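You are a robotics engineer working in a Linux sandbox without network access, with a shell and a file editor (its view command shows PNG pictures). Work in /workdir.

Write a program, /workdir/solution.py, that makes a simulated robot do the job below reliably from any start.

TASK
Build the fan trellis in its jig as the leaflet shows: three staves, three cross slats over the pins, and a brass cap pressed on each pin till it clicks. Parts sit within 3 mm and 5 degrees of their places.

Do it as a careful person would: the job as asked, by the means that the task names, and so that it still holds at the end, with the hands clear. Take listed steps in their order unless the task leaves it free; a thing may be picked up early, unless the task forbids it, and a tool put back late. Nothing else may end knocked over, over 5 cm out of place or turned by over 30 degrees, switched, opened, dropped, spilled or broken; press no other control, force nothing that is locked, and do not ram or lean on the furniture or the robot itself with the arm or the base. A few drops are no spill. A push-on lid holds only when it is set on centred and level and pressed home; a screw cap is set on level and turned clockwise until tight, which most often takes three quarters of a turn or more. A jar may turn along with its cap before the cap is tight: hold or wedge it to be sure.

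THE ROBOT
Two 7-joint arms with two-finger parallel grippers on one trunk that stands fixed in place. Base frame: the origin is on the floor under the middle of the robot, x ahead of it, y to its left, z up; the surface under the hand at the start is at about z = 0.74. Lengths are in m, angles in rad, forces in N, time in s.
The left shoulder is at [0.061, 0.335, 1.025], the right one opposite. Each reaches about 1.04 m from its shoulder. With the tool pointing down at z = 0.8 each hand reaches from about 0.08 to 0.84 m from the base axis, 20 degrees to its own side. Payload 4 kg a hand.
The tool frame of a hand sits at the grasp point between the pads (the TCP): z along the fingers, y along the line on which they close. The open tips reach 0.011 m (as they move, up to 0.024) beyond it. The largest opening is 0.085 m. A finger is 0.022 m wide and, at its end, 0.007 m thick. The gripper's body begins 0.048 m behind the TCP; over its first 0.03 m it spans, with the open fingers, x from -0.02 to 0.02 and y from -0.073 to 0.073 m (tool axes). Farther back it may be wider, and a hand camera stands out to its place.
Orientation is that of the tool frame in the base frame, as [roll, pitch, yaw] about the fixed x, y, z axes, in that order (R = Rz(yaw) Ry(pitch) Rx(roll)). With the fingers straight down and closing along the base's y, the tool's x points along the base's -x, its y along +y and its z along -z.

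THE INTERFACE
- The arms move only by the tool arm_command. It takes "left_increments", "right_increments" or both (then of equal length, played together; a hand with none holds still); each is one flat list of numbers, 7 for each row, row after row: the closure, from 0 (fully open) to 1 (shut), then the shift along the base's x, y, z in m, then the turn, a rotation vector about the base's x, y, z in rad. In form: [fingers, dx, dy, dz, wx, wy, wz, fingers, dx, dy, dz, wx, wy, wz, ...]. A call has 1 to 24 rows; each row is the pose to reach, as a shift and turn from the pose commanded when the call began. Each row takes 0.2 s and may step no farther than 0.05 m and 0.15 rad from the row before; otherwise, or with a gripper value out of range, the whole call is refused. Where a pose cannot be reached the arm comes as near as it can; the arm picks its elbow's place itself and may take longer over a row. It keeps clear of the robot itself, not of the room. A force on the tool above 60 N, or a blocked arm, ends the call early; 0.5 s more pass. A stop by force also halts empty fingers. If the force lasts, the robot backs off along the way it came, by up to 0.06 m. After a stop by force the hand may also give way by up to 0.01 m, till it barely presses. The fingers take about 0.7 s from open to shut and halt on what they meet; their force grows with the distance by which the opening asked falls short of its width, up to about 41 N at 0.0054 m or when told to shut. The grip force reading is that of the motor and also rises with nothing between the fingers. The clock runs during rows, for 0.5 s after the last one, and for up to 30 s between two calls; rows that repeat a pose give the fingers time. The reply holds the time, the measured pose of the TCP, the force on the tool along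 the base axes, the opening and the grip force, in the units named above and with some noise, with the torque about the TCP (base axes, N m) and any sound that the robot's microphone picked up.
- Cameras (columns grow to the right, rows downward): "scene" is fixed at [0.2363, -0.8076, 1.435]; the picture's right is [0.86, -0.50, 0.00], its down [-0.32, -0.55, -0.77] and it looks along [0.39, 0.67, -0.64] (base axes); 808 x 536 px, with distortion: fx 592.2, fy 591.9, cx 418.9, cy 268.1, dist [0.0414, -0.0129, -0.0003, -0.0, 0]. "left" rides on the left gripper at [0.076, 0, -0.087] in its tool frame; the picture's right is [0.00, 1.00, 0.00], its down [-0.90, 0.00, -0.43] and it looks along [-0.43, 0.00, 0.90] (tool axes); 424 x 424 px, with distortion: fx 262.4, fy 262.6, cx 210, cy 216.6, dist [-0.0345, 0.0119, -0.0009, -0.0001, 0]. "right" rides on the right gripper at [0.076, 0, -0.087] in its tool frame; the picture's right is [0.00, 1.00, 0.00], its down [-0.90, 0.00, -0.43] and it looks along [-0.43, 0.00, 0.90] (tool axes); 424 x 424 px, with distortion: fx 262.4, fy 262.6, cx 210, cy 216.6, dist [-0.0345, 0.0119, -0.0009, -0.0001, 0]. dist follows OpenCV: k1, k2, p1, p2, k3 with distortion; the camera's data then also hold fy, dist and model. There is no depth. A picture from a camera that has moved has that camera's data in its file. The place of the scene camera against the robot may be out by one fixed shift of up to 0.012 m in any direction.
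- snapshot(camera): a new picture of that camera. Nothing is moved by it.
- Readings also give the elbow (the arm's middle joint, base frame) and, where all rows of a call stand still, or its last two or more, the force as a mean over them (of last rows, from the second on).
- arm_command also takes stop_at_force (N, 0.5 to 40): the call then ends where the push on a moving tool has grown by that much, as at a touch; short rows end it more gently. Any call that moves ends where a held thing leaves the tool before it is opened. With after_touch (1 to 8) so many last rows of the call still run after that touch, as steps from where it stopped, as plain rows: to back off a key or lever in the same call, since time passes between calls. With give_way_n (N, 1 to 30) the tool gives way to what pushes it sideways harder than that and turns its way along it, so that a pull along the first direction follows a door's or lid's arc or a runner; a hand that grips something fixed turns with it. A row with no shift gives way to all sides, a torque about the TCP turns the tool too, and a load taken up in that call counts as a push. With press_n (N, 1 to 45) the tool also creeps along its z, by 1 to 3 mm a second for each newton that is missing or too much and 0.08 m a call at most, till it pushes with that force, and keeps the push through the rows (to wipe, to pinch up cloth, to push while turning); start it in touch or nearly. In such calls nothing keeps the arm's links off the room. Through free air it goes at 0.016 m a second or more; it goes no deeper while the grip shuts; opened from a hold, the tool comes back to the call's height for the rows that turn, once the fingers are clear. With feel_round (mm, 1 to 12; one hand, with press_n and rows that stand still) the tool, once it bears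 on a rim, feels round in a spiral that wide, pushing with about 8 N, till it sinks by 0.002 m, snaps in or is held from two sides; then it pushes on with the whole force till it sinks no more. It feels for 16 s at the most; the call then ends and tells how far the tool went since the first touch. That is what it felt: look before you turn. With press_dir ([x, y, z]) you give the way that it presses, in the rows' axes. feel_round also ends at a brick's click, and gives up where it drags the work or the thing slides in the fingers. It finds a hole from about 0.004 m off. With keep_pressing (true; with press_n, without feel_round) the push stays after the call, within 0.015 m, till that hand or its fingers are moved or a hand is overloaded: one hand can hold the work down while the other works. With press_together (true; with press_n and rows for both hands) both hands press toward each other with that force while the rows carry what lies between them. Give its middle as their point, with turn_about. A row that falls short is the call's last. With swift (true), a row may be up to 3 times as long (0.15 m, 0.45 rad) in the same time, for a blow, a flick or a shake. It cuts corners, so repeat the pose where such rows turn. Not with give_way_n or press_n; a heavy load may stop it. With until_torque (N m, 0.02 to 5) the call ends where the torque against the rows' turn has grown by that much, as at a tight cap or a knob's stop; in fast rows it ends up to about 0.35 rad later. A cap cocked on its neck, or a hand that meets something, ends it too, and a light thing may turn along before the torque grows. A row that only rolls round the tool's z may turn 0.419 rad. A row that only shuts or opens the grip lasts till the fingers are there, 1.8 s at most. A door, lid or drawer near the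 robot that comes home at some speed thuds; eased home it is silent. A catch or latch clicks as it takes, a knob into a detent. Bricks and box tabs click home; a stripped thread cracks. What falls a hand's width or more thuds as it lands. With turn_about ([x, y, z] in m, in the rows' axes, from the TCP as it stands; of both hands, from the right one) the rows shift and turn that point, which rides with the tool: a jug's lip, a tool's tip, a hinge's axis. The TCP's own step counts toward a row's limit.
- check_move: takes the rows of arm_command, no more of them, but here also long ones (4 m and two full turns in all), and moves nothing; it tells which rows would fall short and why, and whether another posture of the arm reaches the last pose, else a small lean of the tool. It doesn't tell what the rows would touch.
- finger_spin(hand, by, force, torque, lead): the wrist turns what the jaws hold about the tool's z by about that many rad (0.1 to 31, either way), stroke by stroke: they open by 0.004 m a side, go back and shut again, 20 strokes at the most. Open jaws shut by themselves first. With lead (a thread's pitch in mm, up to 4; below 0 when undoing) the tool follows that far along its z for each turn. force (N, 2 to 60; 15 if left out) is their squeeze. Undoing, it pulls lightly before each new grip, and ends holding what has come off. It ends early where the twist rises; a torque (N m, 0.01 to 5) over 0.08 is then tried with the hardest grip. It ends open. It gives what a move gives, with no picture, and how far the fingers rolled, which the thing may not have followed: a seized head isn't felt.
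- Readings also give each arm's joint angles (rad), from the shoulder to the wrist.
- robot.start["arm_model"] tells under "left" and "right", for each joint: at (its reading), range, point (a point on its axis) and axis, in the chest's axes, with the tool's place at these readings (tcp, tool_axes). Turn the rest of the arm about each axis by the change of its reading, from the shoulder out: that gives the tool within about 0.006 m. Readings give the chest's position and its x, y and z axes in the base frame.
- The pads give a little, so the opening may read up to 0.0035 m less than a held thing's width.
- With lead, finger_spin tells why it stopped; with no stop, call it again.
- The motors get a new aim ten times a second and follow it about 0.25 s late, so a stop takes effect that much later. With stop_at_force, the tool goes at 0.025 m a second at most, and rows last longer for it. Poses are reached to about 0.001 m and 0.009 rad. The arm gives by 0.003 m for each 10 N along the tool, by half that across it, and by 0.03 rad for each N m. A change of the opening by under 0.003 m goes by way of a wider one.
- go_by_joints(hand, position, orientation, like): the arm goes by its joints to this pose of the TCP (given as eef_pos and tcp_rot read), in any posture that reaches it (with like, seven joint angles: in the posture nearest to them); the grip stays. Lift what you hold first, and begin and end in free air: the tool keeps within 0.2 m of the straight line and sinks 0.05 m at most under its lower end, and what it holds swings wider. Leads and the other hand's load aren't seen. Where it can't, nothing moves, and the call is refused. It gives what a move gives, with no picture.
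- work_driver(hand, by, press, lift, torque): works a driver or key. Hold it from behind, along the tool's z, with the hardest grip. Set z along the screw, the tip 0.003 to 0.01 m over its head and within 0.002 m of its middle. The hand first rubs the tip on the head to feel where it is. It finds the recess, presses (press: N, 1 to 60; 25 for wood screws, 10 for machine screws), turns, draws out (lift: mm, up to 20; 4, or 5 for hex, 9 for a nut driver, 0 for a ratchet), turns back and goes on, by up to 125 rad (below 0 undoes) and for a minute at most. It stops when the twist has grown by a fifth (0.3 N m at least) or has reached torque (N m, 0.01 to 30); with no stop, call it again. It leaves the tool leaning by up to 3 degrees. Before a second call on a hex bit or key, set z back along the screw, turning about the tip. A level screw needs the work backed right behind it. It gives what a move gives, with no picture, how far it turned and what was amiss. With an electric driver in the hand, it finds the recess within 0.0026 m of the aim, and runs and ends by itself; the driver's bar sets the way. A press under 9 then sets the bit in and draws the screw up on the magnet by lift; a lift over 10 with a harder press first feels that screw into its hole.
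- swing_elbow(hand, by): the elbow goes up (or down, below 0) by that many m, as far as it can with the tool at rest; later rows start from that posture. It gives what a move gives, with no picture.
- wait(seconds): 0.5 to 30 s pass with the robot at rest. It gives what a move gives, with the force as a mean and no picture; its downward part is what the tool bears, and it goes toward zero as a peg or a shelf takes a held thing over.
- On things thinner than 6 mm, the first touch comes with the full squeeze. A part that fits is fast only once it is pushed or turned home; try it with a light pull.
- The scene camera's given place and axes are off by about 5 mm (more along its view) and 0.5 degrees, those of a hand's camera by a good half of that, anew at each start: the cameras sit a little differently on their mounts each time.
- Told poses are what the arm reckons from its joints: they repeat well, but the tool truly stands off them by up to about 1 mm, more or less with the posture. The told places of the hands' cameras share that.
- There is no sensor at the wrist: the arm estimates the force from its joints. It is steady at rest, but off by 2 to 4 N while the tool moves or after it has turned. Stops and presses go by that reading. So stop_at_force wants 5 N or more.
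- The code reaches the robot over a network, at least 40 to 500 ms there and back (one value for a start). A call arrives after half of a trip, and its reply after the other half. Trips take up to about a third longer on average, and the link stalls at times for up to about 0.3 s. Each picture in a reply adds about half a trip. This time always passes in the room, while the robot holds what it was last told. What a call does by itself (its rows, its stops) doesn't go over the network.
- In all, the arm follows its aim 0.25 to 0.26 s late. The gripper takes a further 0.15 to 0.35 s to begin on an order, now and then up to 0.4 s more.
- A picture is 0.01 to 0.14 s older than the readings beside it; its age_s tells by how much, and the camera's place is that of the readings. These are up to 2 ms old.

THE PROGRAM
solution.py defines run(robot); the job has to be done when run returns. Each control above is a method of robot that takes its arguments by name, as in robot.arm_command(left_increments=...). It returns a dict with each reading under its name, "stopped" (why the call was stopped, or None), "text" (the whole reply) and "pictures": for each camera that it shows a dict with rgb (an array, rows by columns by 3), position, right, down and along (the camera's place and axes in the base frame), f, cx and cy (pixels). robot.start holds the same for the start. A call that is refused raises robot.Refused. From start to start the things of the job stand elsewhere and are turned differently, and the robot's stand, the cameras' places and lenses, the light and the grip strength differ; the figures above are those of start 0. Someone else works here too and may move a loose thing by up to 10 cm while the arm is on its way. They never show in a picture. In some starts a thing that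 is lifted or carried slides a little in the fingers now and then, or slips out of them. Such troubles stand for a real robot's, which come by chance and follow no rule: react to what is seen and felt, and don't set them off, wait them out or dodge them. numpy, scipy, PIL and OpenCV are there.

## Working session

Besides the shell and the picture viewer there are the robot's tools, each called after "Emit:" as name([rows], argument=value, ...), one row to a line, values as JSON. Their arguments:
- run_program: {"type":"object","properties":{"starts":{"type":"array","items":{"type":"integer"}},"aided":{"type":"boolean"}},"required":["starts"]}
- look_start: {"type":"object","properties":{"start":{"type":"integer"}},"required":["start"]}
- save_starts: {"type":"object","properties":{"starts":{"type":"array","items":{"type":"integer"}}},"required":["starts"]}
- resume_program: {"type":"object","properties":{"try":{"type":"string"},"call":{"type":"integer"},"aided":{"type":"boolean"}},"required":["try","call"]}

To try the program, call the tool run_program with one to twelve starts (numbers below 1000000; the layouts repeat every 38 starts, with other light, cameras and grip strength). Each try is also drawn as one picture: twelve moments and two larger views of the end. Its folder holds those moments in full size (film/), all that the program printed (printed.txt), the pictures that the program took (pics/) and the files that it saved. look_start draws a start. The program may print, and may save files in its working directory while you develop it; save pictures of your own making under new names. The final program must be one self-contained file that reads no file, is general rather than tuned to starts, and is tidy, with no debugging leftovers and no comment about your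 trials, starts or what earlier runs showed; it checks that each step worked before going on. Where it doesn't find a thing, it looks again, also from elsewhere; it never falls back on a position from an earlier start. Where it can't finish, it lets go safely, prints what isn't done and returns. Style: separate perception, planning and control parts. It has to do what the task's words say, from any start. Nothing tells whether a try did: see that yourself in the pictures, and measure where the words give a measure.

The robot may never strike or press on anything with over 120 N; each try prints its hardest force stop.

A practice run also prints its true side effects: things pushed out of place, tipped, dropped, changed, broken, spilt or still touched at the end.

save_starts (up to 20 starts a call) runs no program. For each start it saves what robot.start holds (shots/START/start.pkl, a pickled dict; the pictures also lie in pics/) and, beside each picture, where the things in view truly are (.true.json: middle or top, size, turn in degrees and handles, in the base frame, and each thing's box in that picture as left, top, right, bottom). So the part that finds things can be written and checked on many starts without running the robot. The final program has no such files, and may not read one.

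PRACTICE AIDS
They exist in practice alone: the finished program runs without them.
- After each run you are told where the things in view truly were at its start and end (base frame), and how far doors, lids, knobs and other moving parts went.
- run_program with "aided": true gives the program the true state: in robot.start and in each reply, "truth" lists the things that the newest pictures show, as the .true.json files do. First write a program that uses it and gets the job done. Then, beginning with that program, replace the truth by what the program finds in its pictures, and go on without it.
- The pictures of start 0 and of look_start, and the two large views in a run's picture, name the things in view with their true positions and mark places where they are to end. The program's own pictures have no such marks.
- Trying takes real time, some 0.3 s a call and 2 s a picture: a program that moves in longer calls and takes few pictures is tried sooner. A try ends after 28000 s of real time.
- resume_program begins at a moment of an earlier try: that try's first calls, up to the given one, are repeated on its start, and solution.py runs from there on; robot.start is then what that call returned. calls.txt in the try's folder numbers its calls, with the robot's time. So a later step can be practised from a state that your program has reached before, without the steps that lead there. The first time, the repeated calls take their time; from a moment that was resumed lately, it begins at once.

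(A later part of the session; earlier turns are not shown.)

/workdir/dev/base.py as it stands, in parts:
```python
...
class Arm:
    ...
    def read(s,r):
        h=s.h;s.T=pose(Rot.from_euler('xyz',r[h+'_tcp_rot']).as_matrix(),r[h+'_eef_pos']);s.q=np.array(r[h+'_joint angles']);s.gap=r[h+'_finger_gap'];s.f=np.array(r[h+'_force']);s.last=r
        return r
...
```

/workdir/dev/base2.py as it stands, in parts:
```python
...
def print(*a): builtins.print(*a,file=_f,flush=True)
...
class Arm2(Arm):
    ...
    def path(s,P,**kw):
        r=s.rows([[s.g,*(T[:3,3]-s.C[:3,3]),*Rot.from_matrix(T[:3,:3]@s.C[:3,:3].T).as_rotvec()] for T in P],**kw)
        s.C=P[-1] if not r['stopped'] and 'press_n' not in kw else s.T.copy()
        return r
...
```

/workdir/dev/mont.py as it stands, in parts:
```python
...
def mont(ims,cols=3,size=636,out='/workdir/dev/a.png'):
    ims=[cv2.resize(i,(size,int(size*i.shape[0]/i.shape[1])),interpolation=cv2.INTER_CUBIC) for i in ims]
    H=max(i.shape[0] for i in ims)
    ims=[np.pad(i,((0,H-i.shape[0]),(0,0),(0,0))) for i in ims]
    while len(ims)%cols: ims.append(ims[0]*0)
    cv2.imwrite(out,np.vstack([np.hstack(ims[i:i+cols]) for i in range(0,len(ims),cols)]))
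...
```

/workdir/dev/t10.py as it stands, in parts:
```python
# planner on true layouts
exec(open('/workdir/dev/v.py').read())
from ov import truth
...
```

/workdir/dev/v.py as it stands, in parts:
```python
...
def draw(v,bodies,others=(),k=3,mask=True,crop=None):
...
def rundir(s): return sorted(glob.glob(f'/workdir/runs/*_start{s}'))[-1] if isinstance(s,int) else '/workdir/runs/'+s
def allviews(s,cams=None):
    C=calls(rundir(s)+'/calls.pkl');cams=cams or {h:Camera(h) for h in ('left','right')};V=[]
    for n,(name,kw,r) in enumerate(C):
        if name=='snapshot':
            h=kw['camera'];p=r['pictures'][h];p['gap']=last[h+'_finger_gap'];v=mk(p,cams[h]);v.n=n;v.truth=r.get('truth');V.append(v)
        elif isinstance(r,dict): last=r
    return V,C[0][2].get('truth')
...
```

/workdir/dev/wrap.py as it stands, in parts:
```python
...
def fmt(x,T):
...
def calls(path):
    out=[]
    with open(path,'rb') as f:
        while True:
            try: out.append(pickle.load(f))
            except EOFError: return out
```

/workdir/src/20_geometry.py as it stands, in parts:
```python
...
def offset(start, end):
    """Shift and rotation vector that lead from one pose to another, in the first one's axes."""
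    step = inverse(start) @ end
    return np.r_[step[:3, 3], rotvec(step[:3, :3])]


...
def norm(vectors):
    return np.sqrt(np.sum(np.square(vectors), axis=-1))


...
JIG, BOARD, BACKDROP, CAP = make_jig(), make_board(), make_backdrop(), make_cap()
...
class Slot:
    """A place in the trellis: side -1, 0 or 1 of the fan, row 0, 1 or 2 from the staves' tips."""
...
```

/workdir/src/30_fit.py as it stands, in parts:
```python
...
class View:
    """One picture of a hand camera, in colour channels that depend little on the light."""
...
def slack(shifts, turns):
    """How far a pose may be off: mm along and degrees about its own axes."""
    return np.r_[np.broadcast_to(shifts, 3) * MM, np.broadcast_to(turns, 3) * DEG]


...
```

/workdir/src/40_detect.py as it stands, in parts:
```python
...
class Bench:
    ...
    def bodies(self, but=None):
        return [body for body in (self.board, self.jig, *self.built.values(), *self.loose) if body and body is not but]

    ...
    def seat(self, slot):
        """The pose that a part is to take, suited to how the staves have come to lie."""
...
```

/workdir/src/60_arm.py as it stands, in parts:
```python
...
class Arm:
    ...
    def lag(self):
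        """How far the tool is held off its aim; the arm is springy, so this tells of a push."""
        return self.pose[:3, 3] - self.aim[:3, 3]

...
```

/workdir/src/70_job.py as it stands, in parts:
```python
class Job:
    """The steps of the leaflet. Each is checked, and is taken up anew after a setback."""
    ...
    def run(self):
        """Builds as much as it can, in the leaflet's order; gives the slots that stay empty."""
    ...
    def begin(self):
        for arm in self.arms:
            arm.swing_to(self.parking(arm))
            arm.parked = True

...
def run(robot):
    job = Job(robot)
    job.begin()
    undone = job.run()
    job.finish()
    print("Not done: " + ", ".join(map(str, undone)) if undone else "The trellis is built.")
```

View /workdir/runs/007_start1/film.png

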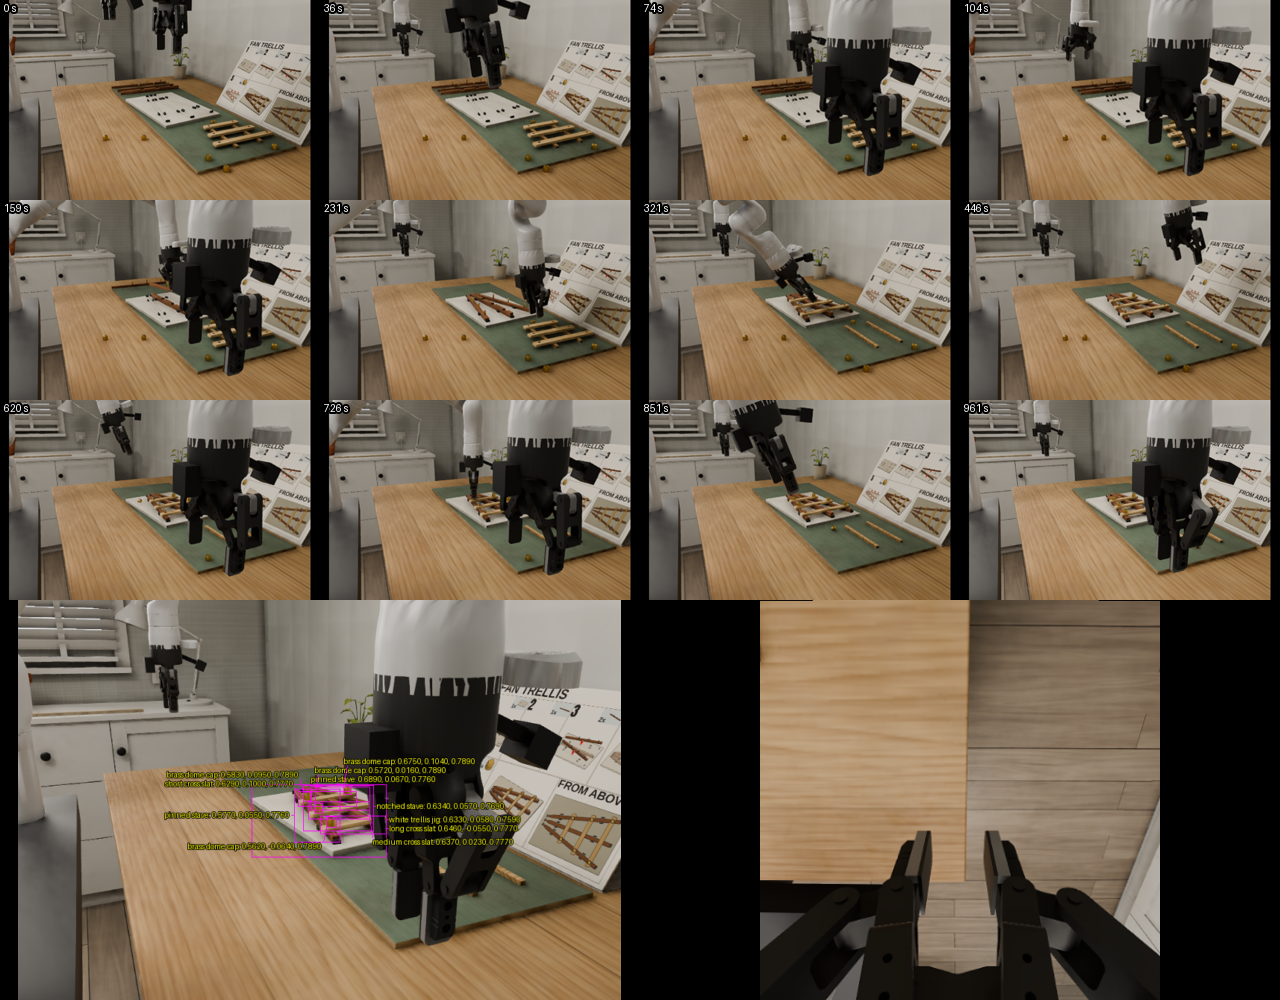

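```bash
cd /workdir; cut -c1-330 runs/007_start0/log.txt | sed -n 91,112p; echo; cut -c1-200 runs/007_start1/log.txt | sed -n '/BUILT long slat/,$p' | head -120
```

```text
[187 408s] accept medium slat 0.74 0.81 436 <medium e[1.1 -0.5 0.1] t1/0>
[187 408s] sits [0.1 -0.7 -0.8] [0.4 -0.7 -179.8]
[187 408s] BUILT medium slat
[191 415s] accept long slat 0.94 0.95 446 <long e[-0.3 -0.8 0.5] t0/0>
[191 415s] plan 1.27 right 1.17 0 0.032
[193 418s] accept long slat 0.94 0.93 358 <long e[-0.4 -0.6 0.5] t0/0>
[195 422s] down [0.1 0.1 0.1]
[196 424s] grip 18 [0.2 0.1 0.5]
[198 427s] SAY long slat: a move of the right arm was refused: it found no way there; nothing moved
[199 432s] SAY long slat: the right arm was stopped: stopped in row 16 (right hand): the held thing left the tool; the commanded pose is now the measured one
[202 450s] JOINTS
[216 474s] JOINTS
[228 493s] survey <board e[0.4 -0.6 0.9] t0/0> <jig e[0.3 -0.4 0.0] t0/0> <notched e[0.8 -0.6 1.1] t0/0> <pinned e[0.6 -0.2 0.4] t4/0> <pinned e[0.3 -0.6 0.9] t2/0> <short e[-0.2 -0.5 0.2] t1/0> <medium e[0.8 -0.2 -0.4] t1/0> <cap e[1.3 -1.3 0.3] t0/0> <cap e[1.7 -0.6 1.6] t0/0> <cap e[0.4 -0.9 0.9] t0/0> <cap e[-0.7 -0.7 1.4] t
[228 493s] SAY long slat: no such part is to be seen
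[254 540s] survey <board e[0.5 -0.4 0.9] t0/0> <jig e[0.7 -0.3 -0.5] t0/0> <notched e[1.2 -0.4 0.6] t0/0> <pinned e[1.0 0.0 -0.0] t4/0> <pinned e[0.7 -0.5 0.3] t2/0> <short e[0.2 -0.4 -0.3] t1/0> <medium e[1.2 -0.1 -0.8] t1/0> <cap e[1.3 -1.4 1.9] t0/0> <cap e[1.2 -0.4 2.4] t0/0> <cap e[0.2 -0.7 2.0] t0/0> <cap e[-0.7 -0.6 2.2] 
[254 540s] SAY long slat: no such part is to be seen
[256 549s] JOINTS
[270 574s] JOINTS
[282 591s] survey <board e[0.5 -0.6 0.9] t0/0> <jig e[0.8 0.1 0.2] t0/0> <notched e[1.3 -0.1 1.3] t0/0> <pinned e[1.1 0.4 0.7] t4/0> <pinned e[0.8 -0.2 1.0] t2/0> <short e[0.3 -0.0 0.4] t1/0> <medium e[1.4 0.3 -0.1] t1/0> <cap e[1.6 -0.8 1.9] t0/0> <cap e[1.6 -1.0 2.3] t0/0> <cap e[0.4 -0.5 0.6] t0/0> <cap e[1.3 -0.1 1.3] t0/0> 
[282 591s] SAY long slat: no such part is to be seen
[284 599s] JOINTS
[309 637s] survey <board e[0.6 -0.6 0.9] t0/0> <jig e[1.0 0.1 -0.1] t0/0> <notched e[1.6 -0.1 1.0] t0/0> <pinned e[1.3 0.4 0.4] t4/0> <pinned e[1.1 -0.2 0.6] t2/0> <short e[0.5 -0.0 0.1] t1/0> <medium e[1.6 0.2 -0.4] t1/0> <cap e[1.9 -0.7 1.9] t0/0> <cap e[0.9 -1.3 2.8] t0/0> <cap e[0.6 -0.5 0.7] t0/0> <cap e[1.8 -0.1 1.2] t0/0>

[165 321s] BUILT long slat
[173 340s] accept cap 0.87 0.83 81.5 <cap e[-0.2 0.7 3.2] t2/0>
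[173 340s] plan 1.18 right 0.81 18 0.029
[175 347s] accept cap 0.87 0.81 77.4 <cap e[-0.2 0.7 3.2] t3/0>
[177 351s] down [0.1 0.4 0.3]
[178 353s] grip 14.9 [0.1 0.5 0.3]
[180 356s] track 0.83 0.83 0.84 <jig e[-0.4 0.6 -0.1] t0/0>
[180 356s] load 0.46 68.3 [-0.8 0.3 -0.2 -0.0 0.0 0.0] <cap e[-1.2 0.5 -0.6] t0/1>
[182 358s] track 0.83 0.82 0.85 <jig e[-0.5 0.3 -0.2] t0/0>
[182 358s] load 0.44 69.1 [-0.2 0.2 -0.3 -0.0 0.0 0.0] <cap e[-0.9 -0.1 -0.7] t0/0>
[183 361s] lowered [0.3 -0.2 -0.5]
[184 362s] press [0.1 0.1 -2.8] [0.4 -0.1 -0.3] [-1.1 -0.1 0.5] 
[185 364s] press [-0.1 0.3 -3.9] [0.3 0.1 1.6] [-1.6 -1.3 3.0] 
[186 365s] press [0.2 0.4 -4.0] [0.5 0.4 4.5] [-3.1 -1.7 6.2] 
[187 366s] press [0.0 0.2 -4.2] [0.4 0.4 7.3] [-4.1 -1.4 9.8] 
[188 368s] press [-0.3 0.1 -5.7] [0.1 0.4 8.8] [-4.8 -2.3 11.6] snap
[189 369s] press [0.4 0.6 -5.6] [0.6 1.0 11.9] [-6.0 -3.9 15.3] 
[192 376s] BUILT left cap of the short slat
[199 393s] accept cap 0.77 0.66 81.8 <cap e[-0.9 0.5 2.1] t3/0>
[199 393s] plan 0.59 left 0.20 9.00 0.029
[201 400s] JOINTS
[203 406s] accept cap 0 0 78.8 <cap NONE [450.1 -150.5 747.5]>
[203 406s] SAY left cap of the medium slat: the cap has been moved
[218 435s] JOINTS
[230 451s] survey <board e[0.7 0.5 0.9] t0/0> <jig e[0.8 0.5 -0.3] t0/0> <notched e[0.7 -0.2 1.2] t1/0> <pinned e[-0.2 2.0 1.4] t0/0> <pinned e[0.5 -0.6 0.1] t5/0> <short e[-0.2 0.7 0.1] t1/0> <medium
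[236 465s] accept cap 0.81 0.87 80.9 <cap e[-0.1 0.3 2.4] t2/0>
[236 465s] plan 0.60 left 0.20 9.00 0.029
[240 479s] accept cap 0.50 0.50 77.5 <cap e[-0.5 1.3 -0.4] t2/0>
[242 483s] down [0.3 0.3 -0.3]
[243 485s] grip 14.9 [0.4 0.2 -0.2]
[245 488s] track 0.84 0.84 0.93 <jig e[0.4 0.7 -0.5] t0/0>
[245 488s] load 0.53 65.6 [-0.1 -0.1 -0.5 -0.0 0.1 0.0] <cap e[-0.6 1.0 -1.0] t0/0>
[247 491s] track 0.81 0.80 0.83 <jig e[0.1 0.8 -0.1] t0/0>
[247 491s] load 0.46 60.1 [0.1 0.0 -0.4 -0.0 0.1 -0.0] <cap e[-0.6 0.3 -1.4] t0/1>
[248 493s] lowered [-0.4 -0.0 0.9]
[249 495s] press [0.0 0.3 -4.2] [-0.4 0.3 -0.3] [0.7 -0.8 -3.1] 
[250 496s] press [0.2 0.4 -5.9] [-0.2 0.6 1.0] [-1.1 0.0 -0.9] 
[251 497s] press [0.4 0.3 -6.1] [0.1 0.7 3.8] [-2.7 0.3 1.0] 
[252 499s] press [0.4 0.2 -6.4] [0.4 0.8 6.5] [-2.8 1.6 5.7] 
[253 500s] press [0.1 -0.3 -7.9] [0.3 0.4 8.0] [-6.5 2.6 8.1] snap
[254 501s] press [0.5 -0.6 -8.8] [0.8 -0.0 10.1] [-5.9 2.4 9.9] 
[257 508s] BUILT left cap of the medium slat
[264 523s] accept cap 0.87 0.80 79.8 <cap e[0.3 0.6 3.0] t3/0>
[264 523s] plan 0.87 right 0.20 9.00 0.029
[266 528s] accept cap 0.86 0.80 81.1 <cap e[0.3 0.7 3.1] t3/0>
[268 532s] down [-0.4 0.5 -0.3]
[269 534s] grip 14.4 [-0.4 0.3 0.7]
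[271 537s] track 0.86 0.86 0.86 <jig e[-0.5 0.7 0.0] t0/0>
[271 537s] load 0.71 59.8 [-0.4 0.2 -0.5 -0.0 0.1 0.0] <cap e[-0.8 0.3 -0.3] t0/1>
[273 540s] track 0.87 0.87 0.84 <jig e[-0.8 0.8 -0.6] t1/0>
[273 540s] load 0.65 53.1 [-0.0 -0.0 -0.3 -0.0 0.0 0.0] <cap e[-0.7 0.4 -0.5] t1/0>
[274 542s] lowered [0.8 0.3 3.5]
[275 546s] WIGGLED [0.5 -0.0 3.5]
[276 550s] WIGGLED [0.1 -0.4 1.3]
[277 552s] press [-0.4 0.5 -2.7] [-0.3 0.1 1.6] [0.2 0.8 -1.8] 
[278 553s] press [0.4 0.2 -5.2] [0.2 0.1 2.1] [-1.7 1.9 0.5] 
[279 554s] press [0.1 0.4 -6.2] [0.1 0.5 4.1] [-2.3 1.2 3.0] 
[280 556s] press [0.5 0.5 -6.6] [0.6 0.9 6.7] [-3.1 0.9 5.3] 
[281 557s] press [0.3 0.2 -6.7] [0.6 0.9 9.6] [-3.0 1.0 8.0] 
[282 558s] press [-0.3 0.3 -7.6] [0.2 1.2 11.7] [-4.7 0.2 10.8] snap
[283 560s] press [0.7 0.6 -8.4] [0.9 1.7 13.9] [-5.6 -0.1 13.0] 
[286 566s] BUILT left cap of the long slat
[293 583s] accept cap 0.77 0.64 81.7 <cap e[-0.4 -0.1 2.4] t3/0>
[293 583s] plan 0.20 left 0 0 0.029
[296 593s] accept cap 0.50 0.50 81.6 <cap e[-1.2 1.1 -0.6] t3/0>
[298 598s] down [-0.7 0.1 -0.4]
[299 599s] grip 14.4 [-0.5 0.0 -0.0]
[300 603s] SAY right cap of the short slat: the left arm was stopped: stopped in row 16 (left hand): the held thing left the tool; the commanded pose is now the measured one
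[326 643s] survey <board e[0.8 0.4 0.9] t0/0> <jig e[0.3 0.8 -0.6] t0/0> <notched e[-0.1 -0.4 0.3] t2/0> <pinned e[1.6 0.7 2.2] t0/0> <pinned e[1.3 -0.3 -0.5] t5/0> <short e[0.2 1.7 -1.0] t1/0> <mediu
[333 660s] track 0.79 0.77 0.80 <jig e[-0.0 -0.3 0.5] t0/0>
[333 660s] accept cap 0.75 0.67 83.8 <cap e[-0.0 0.3 0.5] t91/90>
[333 660s] plan 2.15 left 1.28 34 0.029
[335 668s] accept cap 0.72 0.61 90.8 <cap e[-0.1 0.3 0.8] t91/90>
[337 672s] down [0.0 -0.0 0.1]
[338 674s] grip 14.4 [0.3 -0.2 0.9]
[341 682s] set down [0.1 -0.2 1.4]
[350 703s] accept cap 0.82 0.81 79.4 <cap e[-0.4 0.3 4.1] t1/0>
[350 703s] plan 0.20 left 0 0 0.029
[352 710s] accept cap 0.78 0.64 81.3 <cap e[-0.4 0.3 4.1] t1/0>
[354 714s] down [0.5 -0.0 -0.2]
[355 715s] grip 14.9 [0.6 -0.0 -0.0]
[357 718s] track 0.73 0.73 0.76 <jig e[-0.3 0.4 0.1] t0/0>
[357 718s] load 0.51 65.9 [-0.1 0.2 -0.9 0.0 -0.1 0.0] <cap e[0.3 -0.3 2.8] t1/1>
[359 720s] track 0.72 0.70 0.73 <jig e[-0.3 0.5 0.1] t0/0>
[359 720s] load 0.49 58.4 [0.3 0.4 -0.6 0.0 -0.1 -0.0] <cap e[0.3 -0.9 2.1] t0/0>
[360 723s] lowered [-0.1 -0.6 -0.6]
[361 724s] press [0.4 -0.1 -1.2] [0.3 -0.7 1.2] [-1.3 -1.1 2.1] 
[362 726s] press [0.2 -0.2 -1.4] [0.3 -0.9 4.0] [-1.8 -0.2 6.0] 
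[363 727s] press [0.1 -0.2 -2.8] [0.3 -1.0 5.6] [-3.9 -1.3 8.7] snap
[364 728s] press [0.4 -0.2 -3.0] [0.7 -1.1 8.4] [-6.2 0.2 14.7] 
[367 733s] BUILT right cap of the short slat
[375 755s] accept cap 0.87 0.85 82.3 <cap e[0.2 0.7 2.7] t3/0>
[375 755s] plan 0.22 right 0 0 0.029
[378 762s] accept cap 0.85 0.77 84.8 <cap e[0.2 0.7 2.6] t2/0>
[380 767s] down [0.3 -0.1 0.8]
[381 768s] grip 14.9 [0.3 -0.2 0.9]
[383 772s] track 0.80 0.80 0.73 <jig e[-0.0 1.0 0.0] t0/0>
[383 772s] load 0.72 67 [-0.5 0.0 -0.1 -0.0 0.0 -0.0] <cap e[-0.6 -0.1 0.1] t0/0>
[385 774s] track 0.79 0.78 0.79 <jig e[-0.3 0.8 -0.2] t0/0>
[385 774s] load 0.68 60.1 [-0.2 0.0 -0.5 -0.0 0.1 -0.0] <cap e[-1.6 0.4 -0.2] t0/0>
[386 777s] lowered [0.1 0.1 -0.8]
[387 778s] press [-0.2 -0.2 -2.3] [-0.2 -0.1 -0.1] [-1.2 0.1 0.4] 
[388 780s] press [-0.4 0.1 -2.8] [-0.5 0.0 2.4] [-1.9 -0.9 4.6] 
[389 781s] press [-0.1 0.1 -2.9] [-0.5 0.1 5.3] [-4.1 -1.5 8.1] 
[390 782s] press [-0.1 -0.2 -4.3] [-0.6 -0.1 6.9] [-4.9 -2.5 11.4] snap
[391 784s] press [0.7 0.2 -5.7] [0.1 0.1 8.5] [-5.1 -3.4 14.1] 
[394 788s] BUILT right cap of the medium slat
[400 802s] accept cap 0.77 0.77 81.8 <cap e[0.4 0.6 2.7] t3/0>
[400 802s] plan 2.37 right 2.00 0 0.029
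[402 807s] accept cap 0.78 0.77 85.7 <cap e[0.4 0.6 2.5] t3/0>
[404 812s] down [-0.4 0.8 0.5]
[405 813s] grip 14.9 [-0.2 0.8 0.6]
[406 818s] SAY right cap of the long slat: the right arm was stopped: stopped in row 19 (right hand): the held thing left the tool; the commanded pose is now the measured one
[422 847s] JOINTS
[434 865s] survey <board e[1.0 0.4 0.9] t0/0> <jig e[0.7 1.2 -0.8] t0/0> <notched e[0.6 1.6 1.9] t3/0> <pinned e[0.9 -0.4 0.3] t0/0> <pinned e[0.2 1.0 -1.7] t3/0> <short e[0.8 1.4 -1.0] t1/0> <medium 
[440 880s] accept cap 0.87 0.86 85.8 <cap e[-0.1 0.6 1.6] t93/90>
[440 880s] plan 1.73 right 1.28 34 0.029
[443 890s] accept cap 0.87 0.84 84.7 <cap e[0.1 0.7 1.5] t93/90>
[445 894s] down [0.5 0.1 1.3]
[446 896s] grip 14.9 [-0.7 -0.4 1.6]
```

```bash
cd /workdir; cut -c1-400 runs/007_start2/log.txt | sed -n 9,40p; echo; cut -c1-200 runs/007_start3/log.txt | sed -n '/BUILT long slat/,$p' | grep -v -e survey -e JOINTS| head -42
```

```text
[42 84s] track 0.95 0.95 0.95 <jig e[0.6 -0.0 0.1] t0/0>
[42 84s] track 0.94 0.94 0.94 <jig e[0.9 -0.4 -0.2] t0/0>
[42 84s] calibrated left 0.0147 [1.4 -1.6 3.0 0.1 0.1 0.2]
[42 84s] survey <board e[0.7 0.0 0.9] t0/0> <jig e[0.5 -0.5 -0.3] t0/0> <short e[-0.2 0.1 -0.5] t0/0> <medium e[-0.3 0.1 -0.3] t0/0> <long e[-0.1 0.4 -0.0] t0/0> <pinned e[1.1 -0.5 1.6] t0/0> <notched e[1.0 -0.5 1.2] t2/0> <pinned e[1.1 0.2 -0.4] t4/5> <cap e[0.6 -0.2 1.9] t0/0> <cap e[0.3 0.5 2.8] t0/0> <cap e[-0.6 1.0 0.9] t0/0> <cap e[0.4 0.1 2.0] t0/0> <cap e[-0.7 -0.4 2.3] t0/0> <cap e[0.4 -0
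[46 95s] accept notched stave 0.90 0.92 770 <notched e[0.5 0.1 0.5] t1/0>
[46 95s] plan 0.0178 left 0 0 0.028
[49 109s] JOINTS
[51 112s] accept notched stave 0.82 0.65 643 <notched e[0.3 0.2 0.3] t1/0>
[53 116s] down [-0.9 -0.6 -0.5]
[54 117s] grip 14 [-0.8 -0.6 -0.2]
[56 121s] track 0.92 0.92 0.92 <jig e[-0.3 -0.3 0.5] t0/0>
[56 121s] load 0.77 446 [-0.7 0.0 -0.7 0.0 0.5 0.0] <notched e[-0.6 -0.7 -1.1] t0/0>
[58 123s] track 0.91 0.89 0.89 <jig e[-0.2 -0.4 0.3] t0/0>
[58 123s] load 0.72 439 [0.1 -0.0 0.2 -0.0 -0.1 0.0] <notched e[-1.1 -0.4 -1.3] t0/0>
[59 128s] lowered [-0.3 0.5 -0.3]
[65 137s] track 0.92 0.94 0.94 <jig e[0.3 -0.2 -0.0] t0/0>
[65 137s] accept notched stave 0.80 0.80 663 <notched e[0.1 -0.7 0.3] t179/0>
[65 137s] sits [-0.2 0.3 4.3] [178.8 -0.0 0.8]
[65 137s] plan 11.1 left 0.70 0 0.028
[67 143s] accept notched stave 0.79 0.76 522 <notched e[0.1 -0.9 0.3] t179/0>
[69 147s] down [-0.2 0.5 -0.4]
[70 148s] grip 14 [-0.3 0.5 0.7]
[73 157s] set down [-0.2 0.4 -0.4]
[79 168s] accept pinned stave 0.11 0.0975 754 <pinned NONE [339.3 360.4 756.3]>
[79 168s] SAY notched stave: the notched stave is not where it was
[94 196s] JOINTS
[106 212s] survey <board e[0.8 0.1 0.9] t0/0> <jig e[0.5 -0.2 -0.8] t0/0> <short e[-0.2 0.3 -0.5] t0/0> <medium e[-0.2 0.2 -0.2] t0/0> <long e[-0.2 0.3 0.0] t0/0> <pinned e[1.2 -0.3 1.6] t2/0> <pinned e[1.4 0.2 0.3] t6/5> <cap e[0.5 0.1 1.5] t0/0> <cap e[0.1 -0.0 1.6] t0/0> <cap e[-0.2 0.8 1.3] t0/0> <cap e[-0.5 0.3 1.2] t0/0> <cap e[-0.8 -0.2 1.7] t0/0> <cap e[0.0 -0.1 1.9] t0/0>
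[108 224s] JOINTS
[112 230s] accept pinned stave 0.90 0.89 766 <pinned e[1.1 -0.1 -1.4] t2/0>
[112 230s] SAY notched stave: seen closely, this is a pinned stave
[138 269s] survey <board e[0.6 0.1 0.9] t0/0> <jig e[0.7 0.1 -1.0] t0/0> <short e[-0.3 0.6 0.3] t0/0> <medium e[-0.3 0.6 0.3] t0/0> <long e[-0.2 0.7 0.2] t0/0> <pinned e[1.0 -0.6 1.7] t1/0> <pinned e[1.1 -0.0 -1.3] t4/5> <pinned NONE [830.6 -267.0 738.7]> <cap e[0.7 -0.1 0.8] t0/0> <cap e[0.4 1.4 0.8] t0/0> <cap e[-0.2 0.5 0.5] t0/0> <cap e[0.3 0.3 1.6] t0/0> <cap e[0.4 -0.2 1.2] t0/0> <cap e[-0.5
[143 284s] accept pinned stave 0.86 0.86 648 <pinned e[0.4 0.3 0.9] t4/5>

[187 404s] BUILT long slat
[193 415s] accept cap 0.84 0.81 64.7 <cap e[-0.2 -0.1 2.8] t5/0>
[193 415s] plan 1.13 right 0.81 18 0.029
[197 429s] accept cap 0.76 0.76 66 <cap e[-1.0 1.1 -1.5] t4/0>
[199 433s] down [-0.5 -0.7 -0.3]
[200 435s] grip 14.8 [-0.4 -0.6 -0.1]
[202 439s] track 0.80 0.80 0.87 <jig e[-0.3 1.1 -0.0] t2/2>
[202 439s] load 0.34 67.5 [-0.3 -0.3 -0.0 -0.0 0.0 -0.0] <cap e[-1.1 -1.1 -1.1] t2/2>
[202 439s] SAY left cap of the short slat: the part does not sit right in the fingers
[204 444s] set down [-0.3 -0.5 0.4]
[240 506s] accept cap 0.79 0.87 80.7 <cap e[-0.1 1.3 1.5] t2/0>
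[240 506s] plan 0.22 right 0 0 0.029
[242 513s] accept cap 0.78 0.70 84.9 <cap e[-0.1 1.3 1.4] t3/0>
[244 517s] down [0.0 -0.0 0.2]
[245 519s] grip 14.8 [0.0 -0.0 0.0]
[247 522s] track 0.75 0.75 0.70 <jig e[-0.2 1.1 0.3] t3/2>
[247 522s] load 0.63 65.1 [-1.7 0.1 -0.7 -0.0 0.1 0.0] <cap e[-0.6 -0.5 -1.0] t3/2>
[249 524s] track 0.76 0.76 0.74 <jig e[-0.3 1.0 0.4] t3/2>
[249 524s] load 0.62 59.7 [-0.1 0.1 -0.9 0.0 0.1 0.0] <cap e[-0.0 0.0 -1.6] t2/2>
[250 527s] lowered [-0.5 0.2 3.2]
[251 530s] WIGGLED [-0.2 0.3 3.2]
[252 534s] WIGGLED [0.5 0.0 3.0]
[253 535s] press [0.2 0.4 -0.4] [0.5 0.4 5.6] [-1.8 0.8 3.5] 
[254 537s] press [0.0 0.9 -4.8] [0.3 1.2 4.2] [-2.3 -0.9 1.6] 
[255 538s] press [-0.2 0.2 -7.3] [-0.1 1.0 4.7] [-3.0 -0.1 5.1] 
[256 539s] press [0.1 0.4 -8.3] [-0.3 1.2 6.7] [-4.9 -1.2 7.4] 
[257 541s] press [-0.1 0.5 -8.9] [-0.8 1.5 9.1] [-4.8 -1.6 10.9] 
[258 542s] press [0.2 0.8 -12.1] [-0.9 2.1 8.9] [-6.7 -0.4 11.1] 
[259 544s] press [0.2 0.8 -12.2] [-1.2 2.5 11.7] [-8.0 0.3 15.4] 
[260 545s] press [0.4 0.9 -12.3] [-1.4 3.1 14.6] [-9.7 -2.0 20.5] 
[261 546s] press [0.5 0.9 -12.4] [-1.5 3.5 17.5] [-11.1 -1.0 25.7] 
[262 548s] press [0.7 1.0 -12.5] [-1.5 4.1 20.4] [-12.1 -2.7 31.0] 
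[263 549s] press [1.0 1.1 -12.7] [-1.2 4.8 23.2] [-13.5 -2.7 35.8] 
[264 550s] press [1.2 1.1 -12.8] [-0.9 5.4 26.1] [-13.3 -3.1 41.3] 
[273 565s] track 0.75 0.70 0.75 <jig e[0.2 1.5 0.3] t2/2>
[273 565s] accept cap 0.54 0.59 78.5 <cap e[-0.6 0.0 1.6] t10/33>
[273 565s] sits [1.4 -1.1 8.3] [4.3 14.9 -143.9]
[273 565s] plan 0.28 left 0 0 0.029
[276 576s] accept cap 0.69 0.69 80.3 <cap e[-0.3 -1.3 1.7] t11/33>
[278 580s] down [0.1 0.1 0.6]
[279 581s] grip 0 [1.0 -1.9 6.1]
[280 583s] SAY left cap of the short slat: the fingers did not close on the cap
```

```bash
cd /workdir; cat > dev/show.py <<'E'
# show.py RUN n n n ... : raw pictures of those calls
exec(open('/workdir/dev/v.py').read())
s=sys.argv[1];V,T=allviews(int(s) if s.isdigit() else s);ns=[int(a) for a in sys.argv[2:]]
ims=[]
for n in ns:
    v=min(V,key=lambda v:abs(v.n-n));im=draw(v,[],k=2,mask=False);cv2.putText(im,f'{v.n} {v.camera.hand}',(5,30),0,1,(0,0,255),2);ims.append(im)
mont(ims,min(3,len(ims)) if len(ims)!=4 else 2,640 if len(ims)<5 else 520)
E
cat dev/mont.py; python dev/show.py 2 62 66 77 79
```

```text
import sys,cv2,numpy as np
def mont(ims,cols=3,size=636,out='/workdir/dev/a.png'):
    ims=[cv2.resize(i,(size,int(size*i.shape[0]/i.shape[1])),interpolation=cv2.INTER_CUBIC) for i in ims]
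    H=max(i.shape[0] for i in ims)
    ims=[np.pad(i,((0,H-i.shape[0]),(0,0),(0,0))) for i in ims]
    while len(ims)%cols: ims.append(ims[0]*0)
    cv2.imwrite(out,np.vstack([np.hstack(ims[i:i+cols]) for i in range(0,len(ims),cols)]))
if __name__=='__main__':
    ims=[]
    for f in sys.argv[4:]:
        i=cv2.imread(f);cv2.putText(i,f.split('/')[-1][:-4],(2,12),0,0.4,(255,0,255));ims.append(i)
    mont(ims,int(sys.argv[2]),int(sys.argv[3]),'/workdir/dev/'+sys.argv[1]+'.png')
```

View /workdir/dev/a.png

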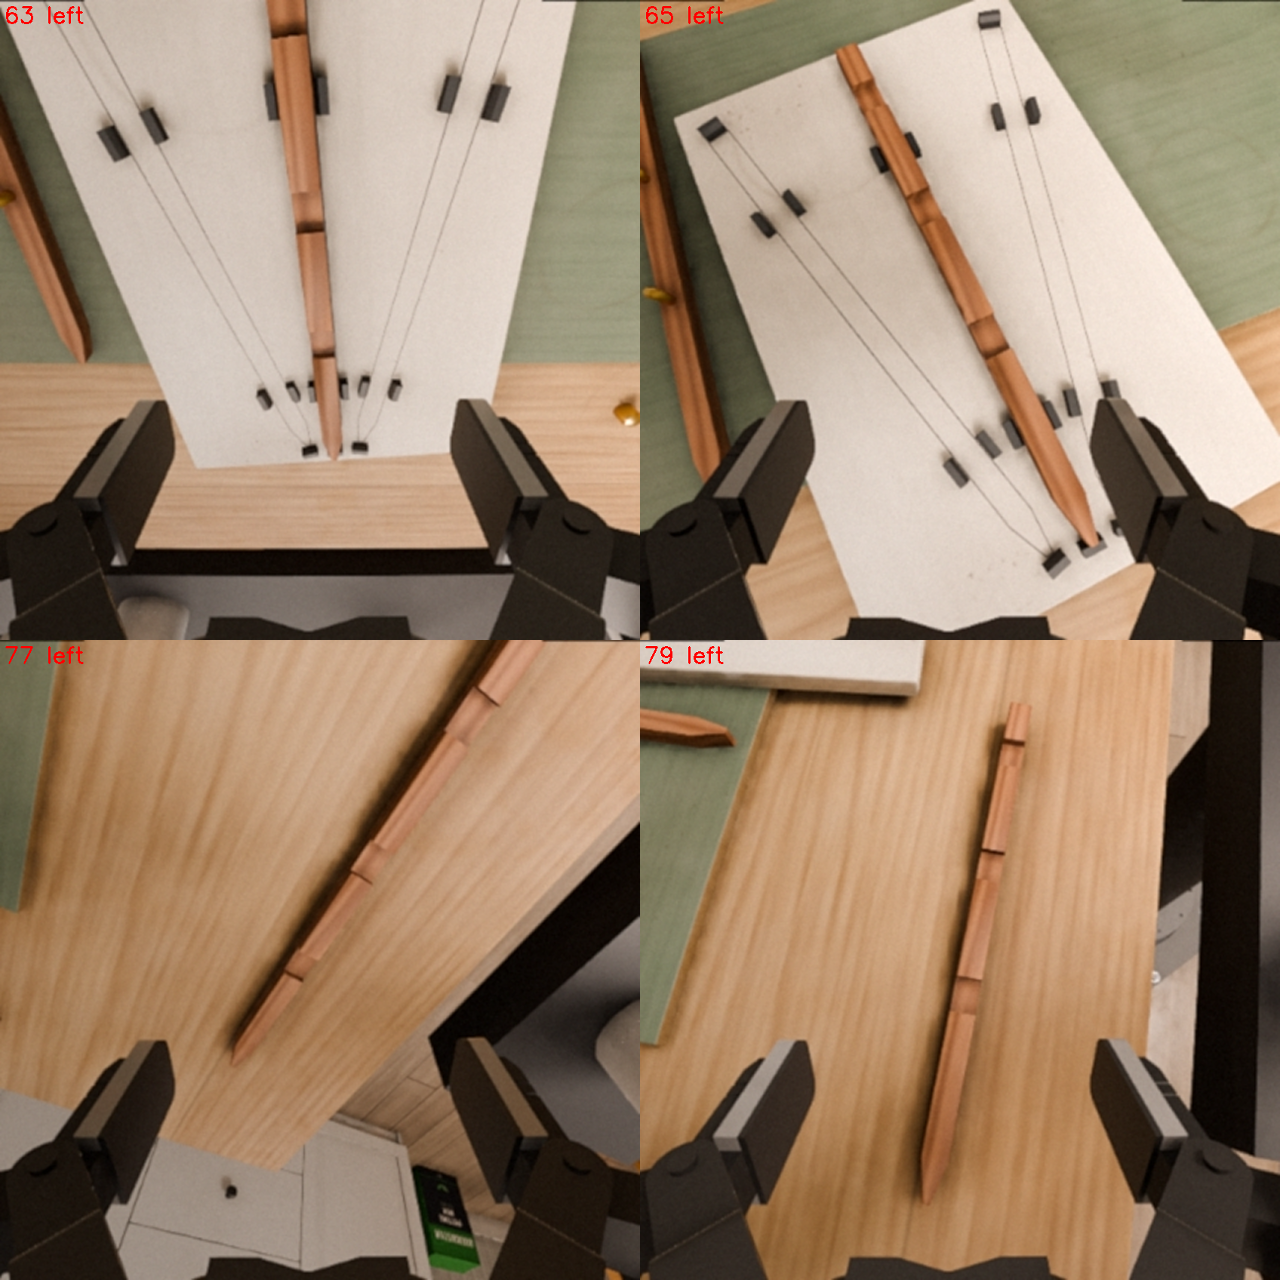

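```bash
cd /workdir; cat > dev/replay.py <<'E'
# replays a recorded run through the current source: replay(run, upto) -> job
class Stop(BaseException):pass
class Replay:
    class Refused(Exception):pass
    def __init__(s,run,upto):
        s.C=calls(rundir(run)+'/calls.pkl');s.start=s.C[0][2];s.n=0;s.upto=upto;s.truth=[]
    def __getattr__(s,name):
        def call(**kw):
            s.n+=1
            if s.n>s.upto or s.n>=len(s.C):raise Stop()
            nm,k,r=s.C[s.n]
            if nm!=name:print('DIVERGED',s.n,nm,name);raise Stop()
            if isinstance(r,str):raise s.Refused(r)
            if name=='snapshot':s.truth=r.get('truth') or []
            return r
        return call
from wrap import fmt
_vi=View.__init__
def _vi2(self,p,*a):
    _vi(self,p,*a);self.rgb=p['rgb']
    if RP[0]:self.n=RP[0].n;self.truth=RP[0].truth;VS[self.n]=self
View.__init__=_vi2;RP=[None];VS={}
def replay(run,upto,frm=0):
    r=RP[0]=Replay(run,upto);job=Job(r)
    globals()['trace']=lambda *a:print(f'[{r.n}]',fmt(a,r.truth)[:300]) if r.n>=frm else None
    try:job.begin();job.run()
    except Stop:pass
    return job
E
cat > dev/t11.py <<'E'
exec(open('/workdir/dev/v.py').read());exec(open('/workdir/dev/replay.py').read())
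t0=time.time();job=replay(3,249,245);print(time.time()-t0)
B=job.bench;arm=job.arms[1]
for b in B.bodies():print(fmt(b,RP[0].truth))
for t in RP[0].truth:print(t)
print(B.seat(Slot(CAP,1,0))[:3,3]*1e3)
for s,p in B.built.items():print(s,offset(s.local,p.local)/slack(1,1))
pin=B.seat(Slot(CAP,1,0))[:3,3]
ims=[]
for n in (247,249):
    ims+=[draw(VS[n],[],k=6,mask=False,crop=(pin+(0,0,.01),120)),draw(VS[n],list(B.built.values())+[arm.load],B.bodies(),k=6,crop=(pin+(0,0,.01),120))]
mont(ims,2,600)
E
python dev/t11.py | cut -c1-250
```

```text
left cap of the short slat: the part does not sit right in the fingers
[245] grip 14.8 [0.0 -0.0 0.0]
[247] track 0.75 0.75 0.70 <jig e[-0.2 1.1 0.3] t3/2>
[247] load 0.63 65.1 [-1.7 0.1 -0.7 -0.0 0.1 0.0] <cap e[-0.6 -0.5 -1.0] t3/2>
[249] track 0.76 0.76 0.74 <jig e[-0.3 1.0 0.4] t3/2>
[249] load 0.62 59.7 [-0.1 0.1 -0.9 0.0 0.1 0.0] <cap e[-0.0 0.0 -1.6] t2/2>
15.97605276107788
<board e[0.8 0.6 1.0] t0/0>
<jig e[-0.3 1.0 0.4] t3/2>
<notched e[0.9 0.9 1.1] t3/2>
<pinned e[0.3 0.9 -0.7] t4/2>
<pinned e[-0.1 1.2 1.3] t3/2>
<short e[0.4 0.8 -0.5] t2/2>
<medium e[-0.1 0.3 -0.0] t3/2>
<long e[-0.3 0.1 -0.6] t3/2>
<cap e[0.5 1.7 1.4] t0/0>
<cap e[0.9 1.3 1.4] t0/0>
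<cap e[0.7 0.9 2.0] t0/0>
<cap e[2.1 0.7 0.8] t0/90>
<cap e[1.1 0.8 0.5] t0/90>
{'name': 'white trellis jig', 'centre': [0.485, 0.046, 0.758], 'size': [0.34, 0.23, 0.019], 'yaw': 145.0, 'tilt': 2, 'foot_top_z': [0.74, 0.776]}
{'name': 'pinned stave', 'centre': [0.454, -0.001, 0.774], 'size': [0.3, 0.014, 0.03], 'yaw': 158.0, 'tilt': 2, 'foot_top_z': [0.753, 0.795]}
{'name': 'pinned stave', 'centre': [0.518, 0.091, 0.777], 'size': [0.3, 0.014, 0.03], 'yaw': 130.0, 'tilt': 2, 'foot_top_z': [0.758, 0.796]}
{'name': 'notched stave', 'centre': [0.483, 0.047, 0.769], 'size': [0.3, 0.014, 0.017], 'yaw': 145.0, 'tilt': 2, 'foot_top_z': [0.755, 0.782]}
{'name': 'short cross slat', 'centre': [0.518, 0.023, 0.778], 'size': [0.018, 0.129, 0.008], 'yaw': -35.0, 'tilt': 2, 'foot_top_z': [0.772, 0.784]}
{'name': 'medium cross slat', 'centre': [0.455, 0.069, 0.775], 'size': [0.018, 0.168, 0.008], 'yaw': -35.0, 'tilt': 2, 'foot_top_z': [0.769, 0.781]}
{'name': 'long cross slat', 'centre': [0.392, 0.114, 0.773], 'size': [0.018, 0.207, 0.008], 'yaw': -35.0, 'tilt': 2, 'foot_top_z': [0.766, 0.779]}
{'name': 'brass dome cap', 'centre': [0.516, -0.342, 0.756], 'size': [0.015, 0.015, 0.015], 'yaw': 116.0, 'tilt': 0, 'foot_top_z': [0.749, 0.764]}
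{'name': 'brass dome cap', 'centre': [0.491, -0.014, 0.806], 'size': [0.015, 0.015, 0.015], 'yaw': 68.0, 'tilt': 2, 'foot_top_z': [0.798, 0.814]}
{'name': 'brass dome cap', 'centre': [0.508, -0.419, 0.747], 'size': [0.015, 0.015, 0.015], 'yaw': 173.0, 'tilt': 90, 'foot_top_z': [0.738, 0.756]}
{'name': 'brass dome cap', 'centre': [0.73, -0.418, 0.747], 'size': [0.015, 0.015, 0.015], 'yaw': 179.0, 'tilt': 90, 'foot_top_z': [0.738, 0.756]}
{'name': 'brass dome cap', 'centre': [0.615, -0.344, 0.756], 'size': [0.015, 0.015, 0.015], 'yaw': 38.0, 'tilt': 0, 'foot_top_z': [0.749, 0.764]}
{'name': 'brass dome cap', 'centre': [0.631, -0.379, 0.756], 'size': [0.015, 0.015, 0.015], 'yaw': -174.0, 'tilt': 0, 'foot_top_z': [0.749, 0.764]}
{'name': 'trellis kit board', 'centre': [0.66, 0.04, 0.748], 'size': [0.84, 0.32, 0.017], 'yaw': -90.0, 'tilt': 0, 'foot_top_z': [0.74, 0.757]}
[491.2  -13.89 788.39]
notched stave [-1.23 -0.63  0.73 -0.44  0.17  0.12]
left pinned stave [-0.73  0.16 -0.99  4.64  0.21 -0.  ]
right pinned stave [ 0.94 -0.2   0.7  -0.44  0.13 -0.22]
short slat [-1.08  0.27 -0.75  0.04 -0.26  0.12]
medium slat [-1.44 -0.23 -0.75  0.39 -0.07  0.17]
long slat [ -1.32  -0.15  -0.74   0.21  -0.7  179.93]
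```

View /workdir/dev/a.png

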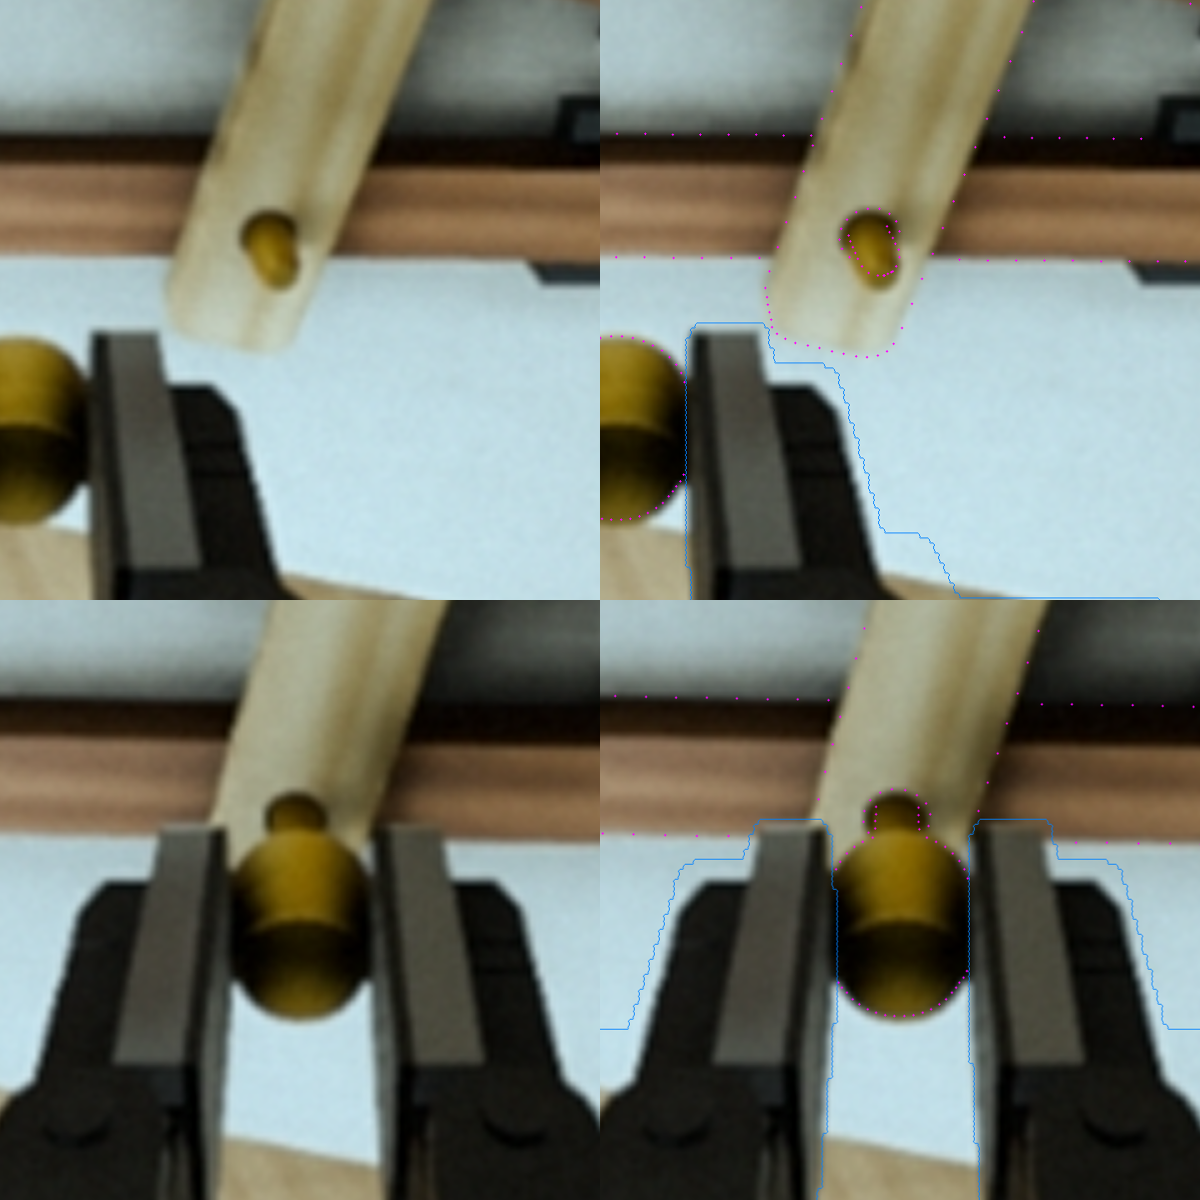

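```bash
cd /workdir; cat > solution.py <<'E'
import sys;sys.path.insert(0,'/workdir/dev')
import numpy as np
from wrap import calls
from scipy.spatial.transform import Rotation as R
def run(robot):
    C=calls('/workdir/runs/007_start1/calls.pkl');h='left'
    row=np.reshape(C[248][1][h+'_increments'],(-1,7))[-1]
    r=robot.arm_command(**{h+'_increments':[1,row[1],row[2],0,*row[4:]]*3})
    p0=np.array(r[h+'_eef_pos']);A=R.from_euler('xyz',r[h+'_tcp_rot']).as_matrix()
    ey=A[:,1];ex=np.cross(ey,[0,0,-1]);cur=np.zeros(3)
    def go(*ps,**k):
        nonlocal cur
        rows=[];c=cur
        for p in ps:
            n=int(np.linalg.norm(p-c)/.0025)+1
            rows+=[[1,*(c+(p-c)*(i+1)/n-cur),0,0,0] for i in range(n)];rows+=rows[-1:];c=p
        cur=c
        return robot.arm_command(**{h+'_increments':np.ravel(rows).tolist()},**k)
    def cap():
        T=robot.snapshot(camera=h)['truth'];t=min((t for t in T if 'cap' in t['name']),key=lambda t:np.linalg.norm(p0-t['centre']))
        return t['centre'],t['tilt']
    print(row[3],cap())
    for nm,e in(('y',ey),('x',ex)):
        for d in (.8,-.8,1.6,-1.6,2.4,-2.4):
            o=e*d*1e-3;o[2]=0
            r=go(o,o+[0,0,row[3]-.002]);lag=(np.array(r[h+'_eef_pos'])-p0-cur)*1e3
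            go(o);print(nm,d,'lag',np.round([lag@ex,lag@ey,lag[2]],1),r.get('heard'),cap())
E
```

```text
(no output)
```

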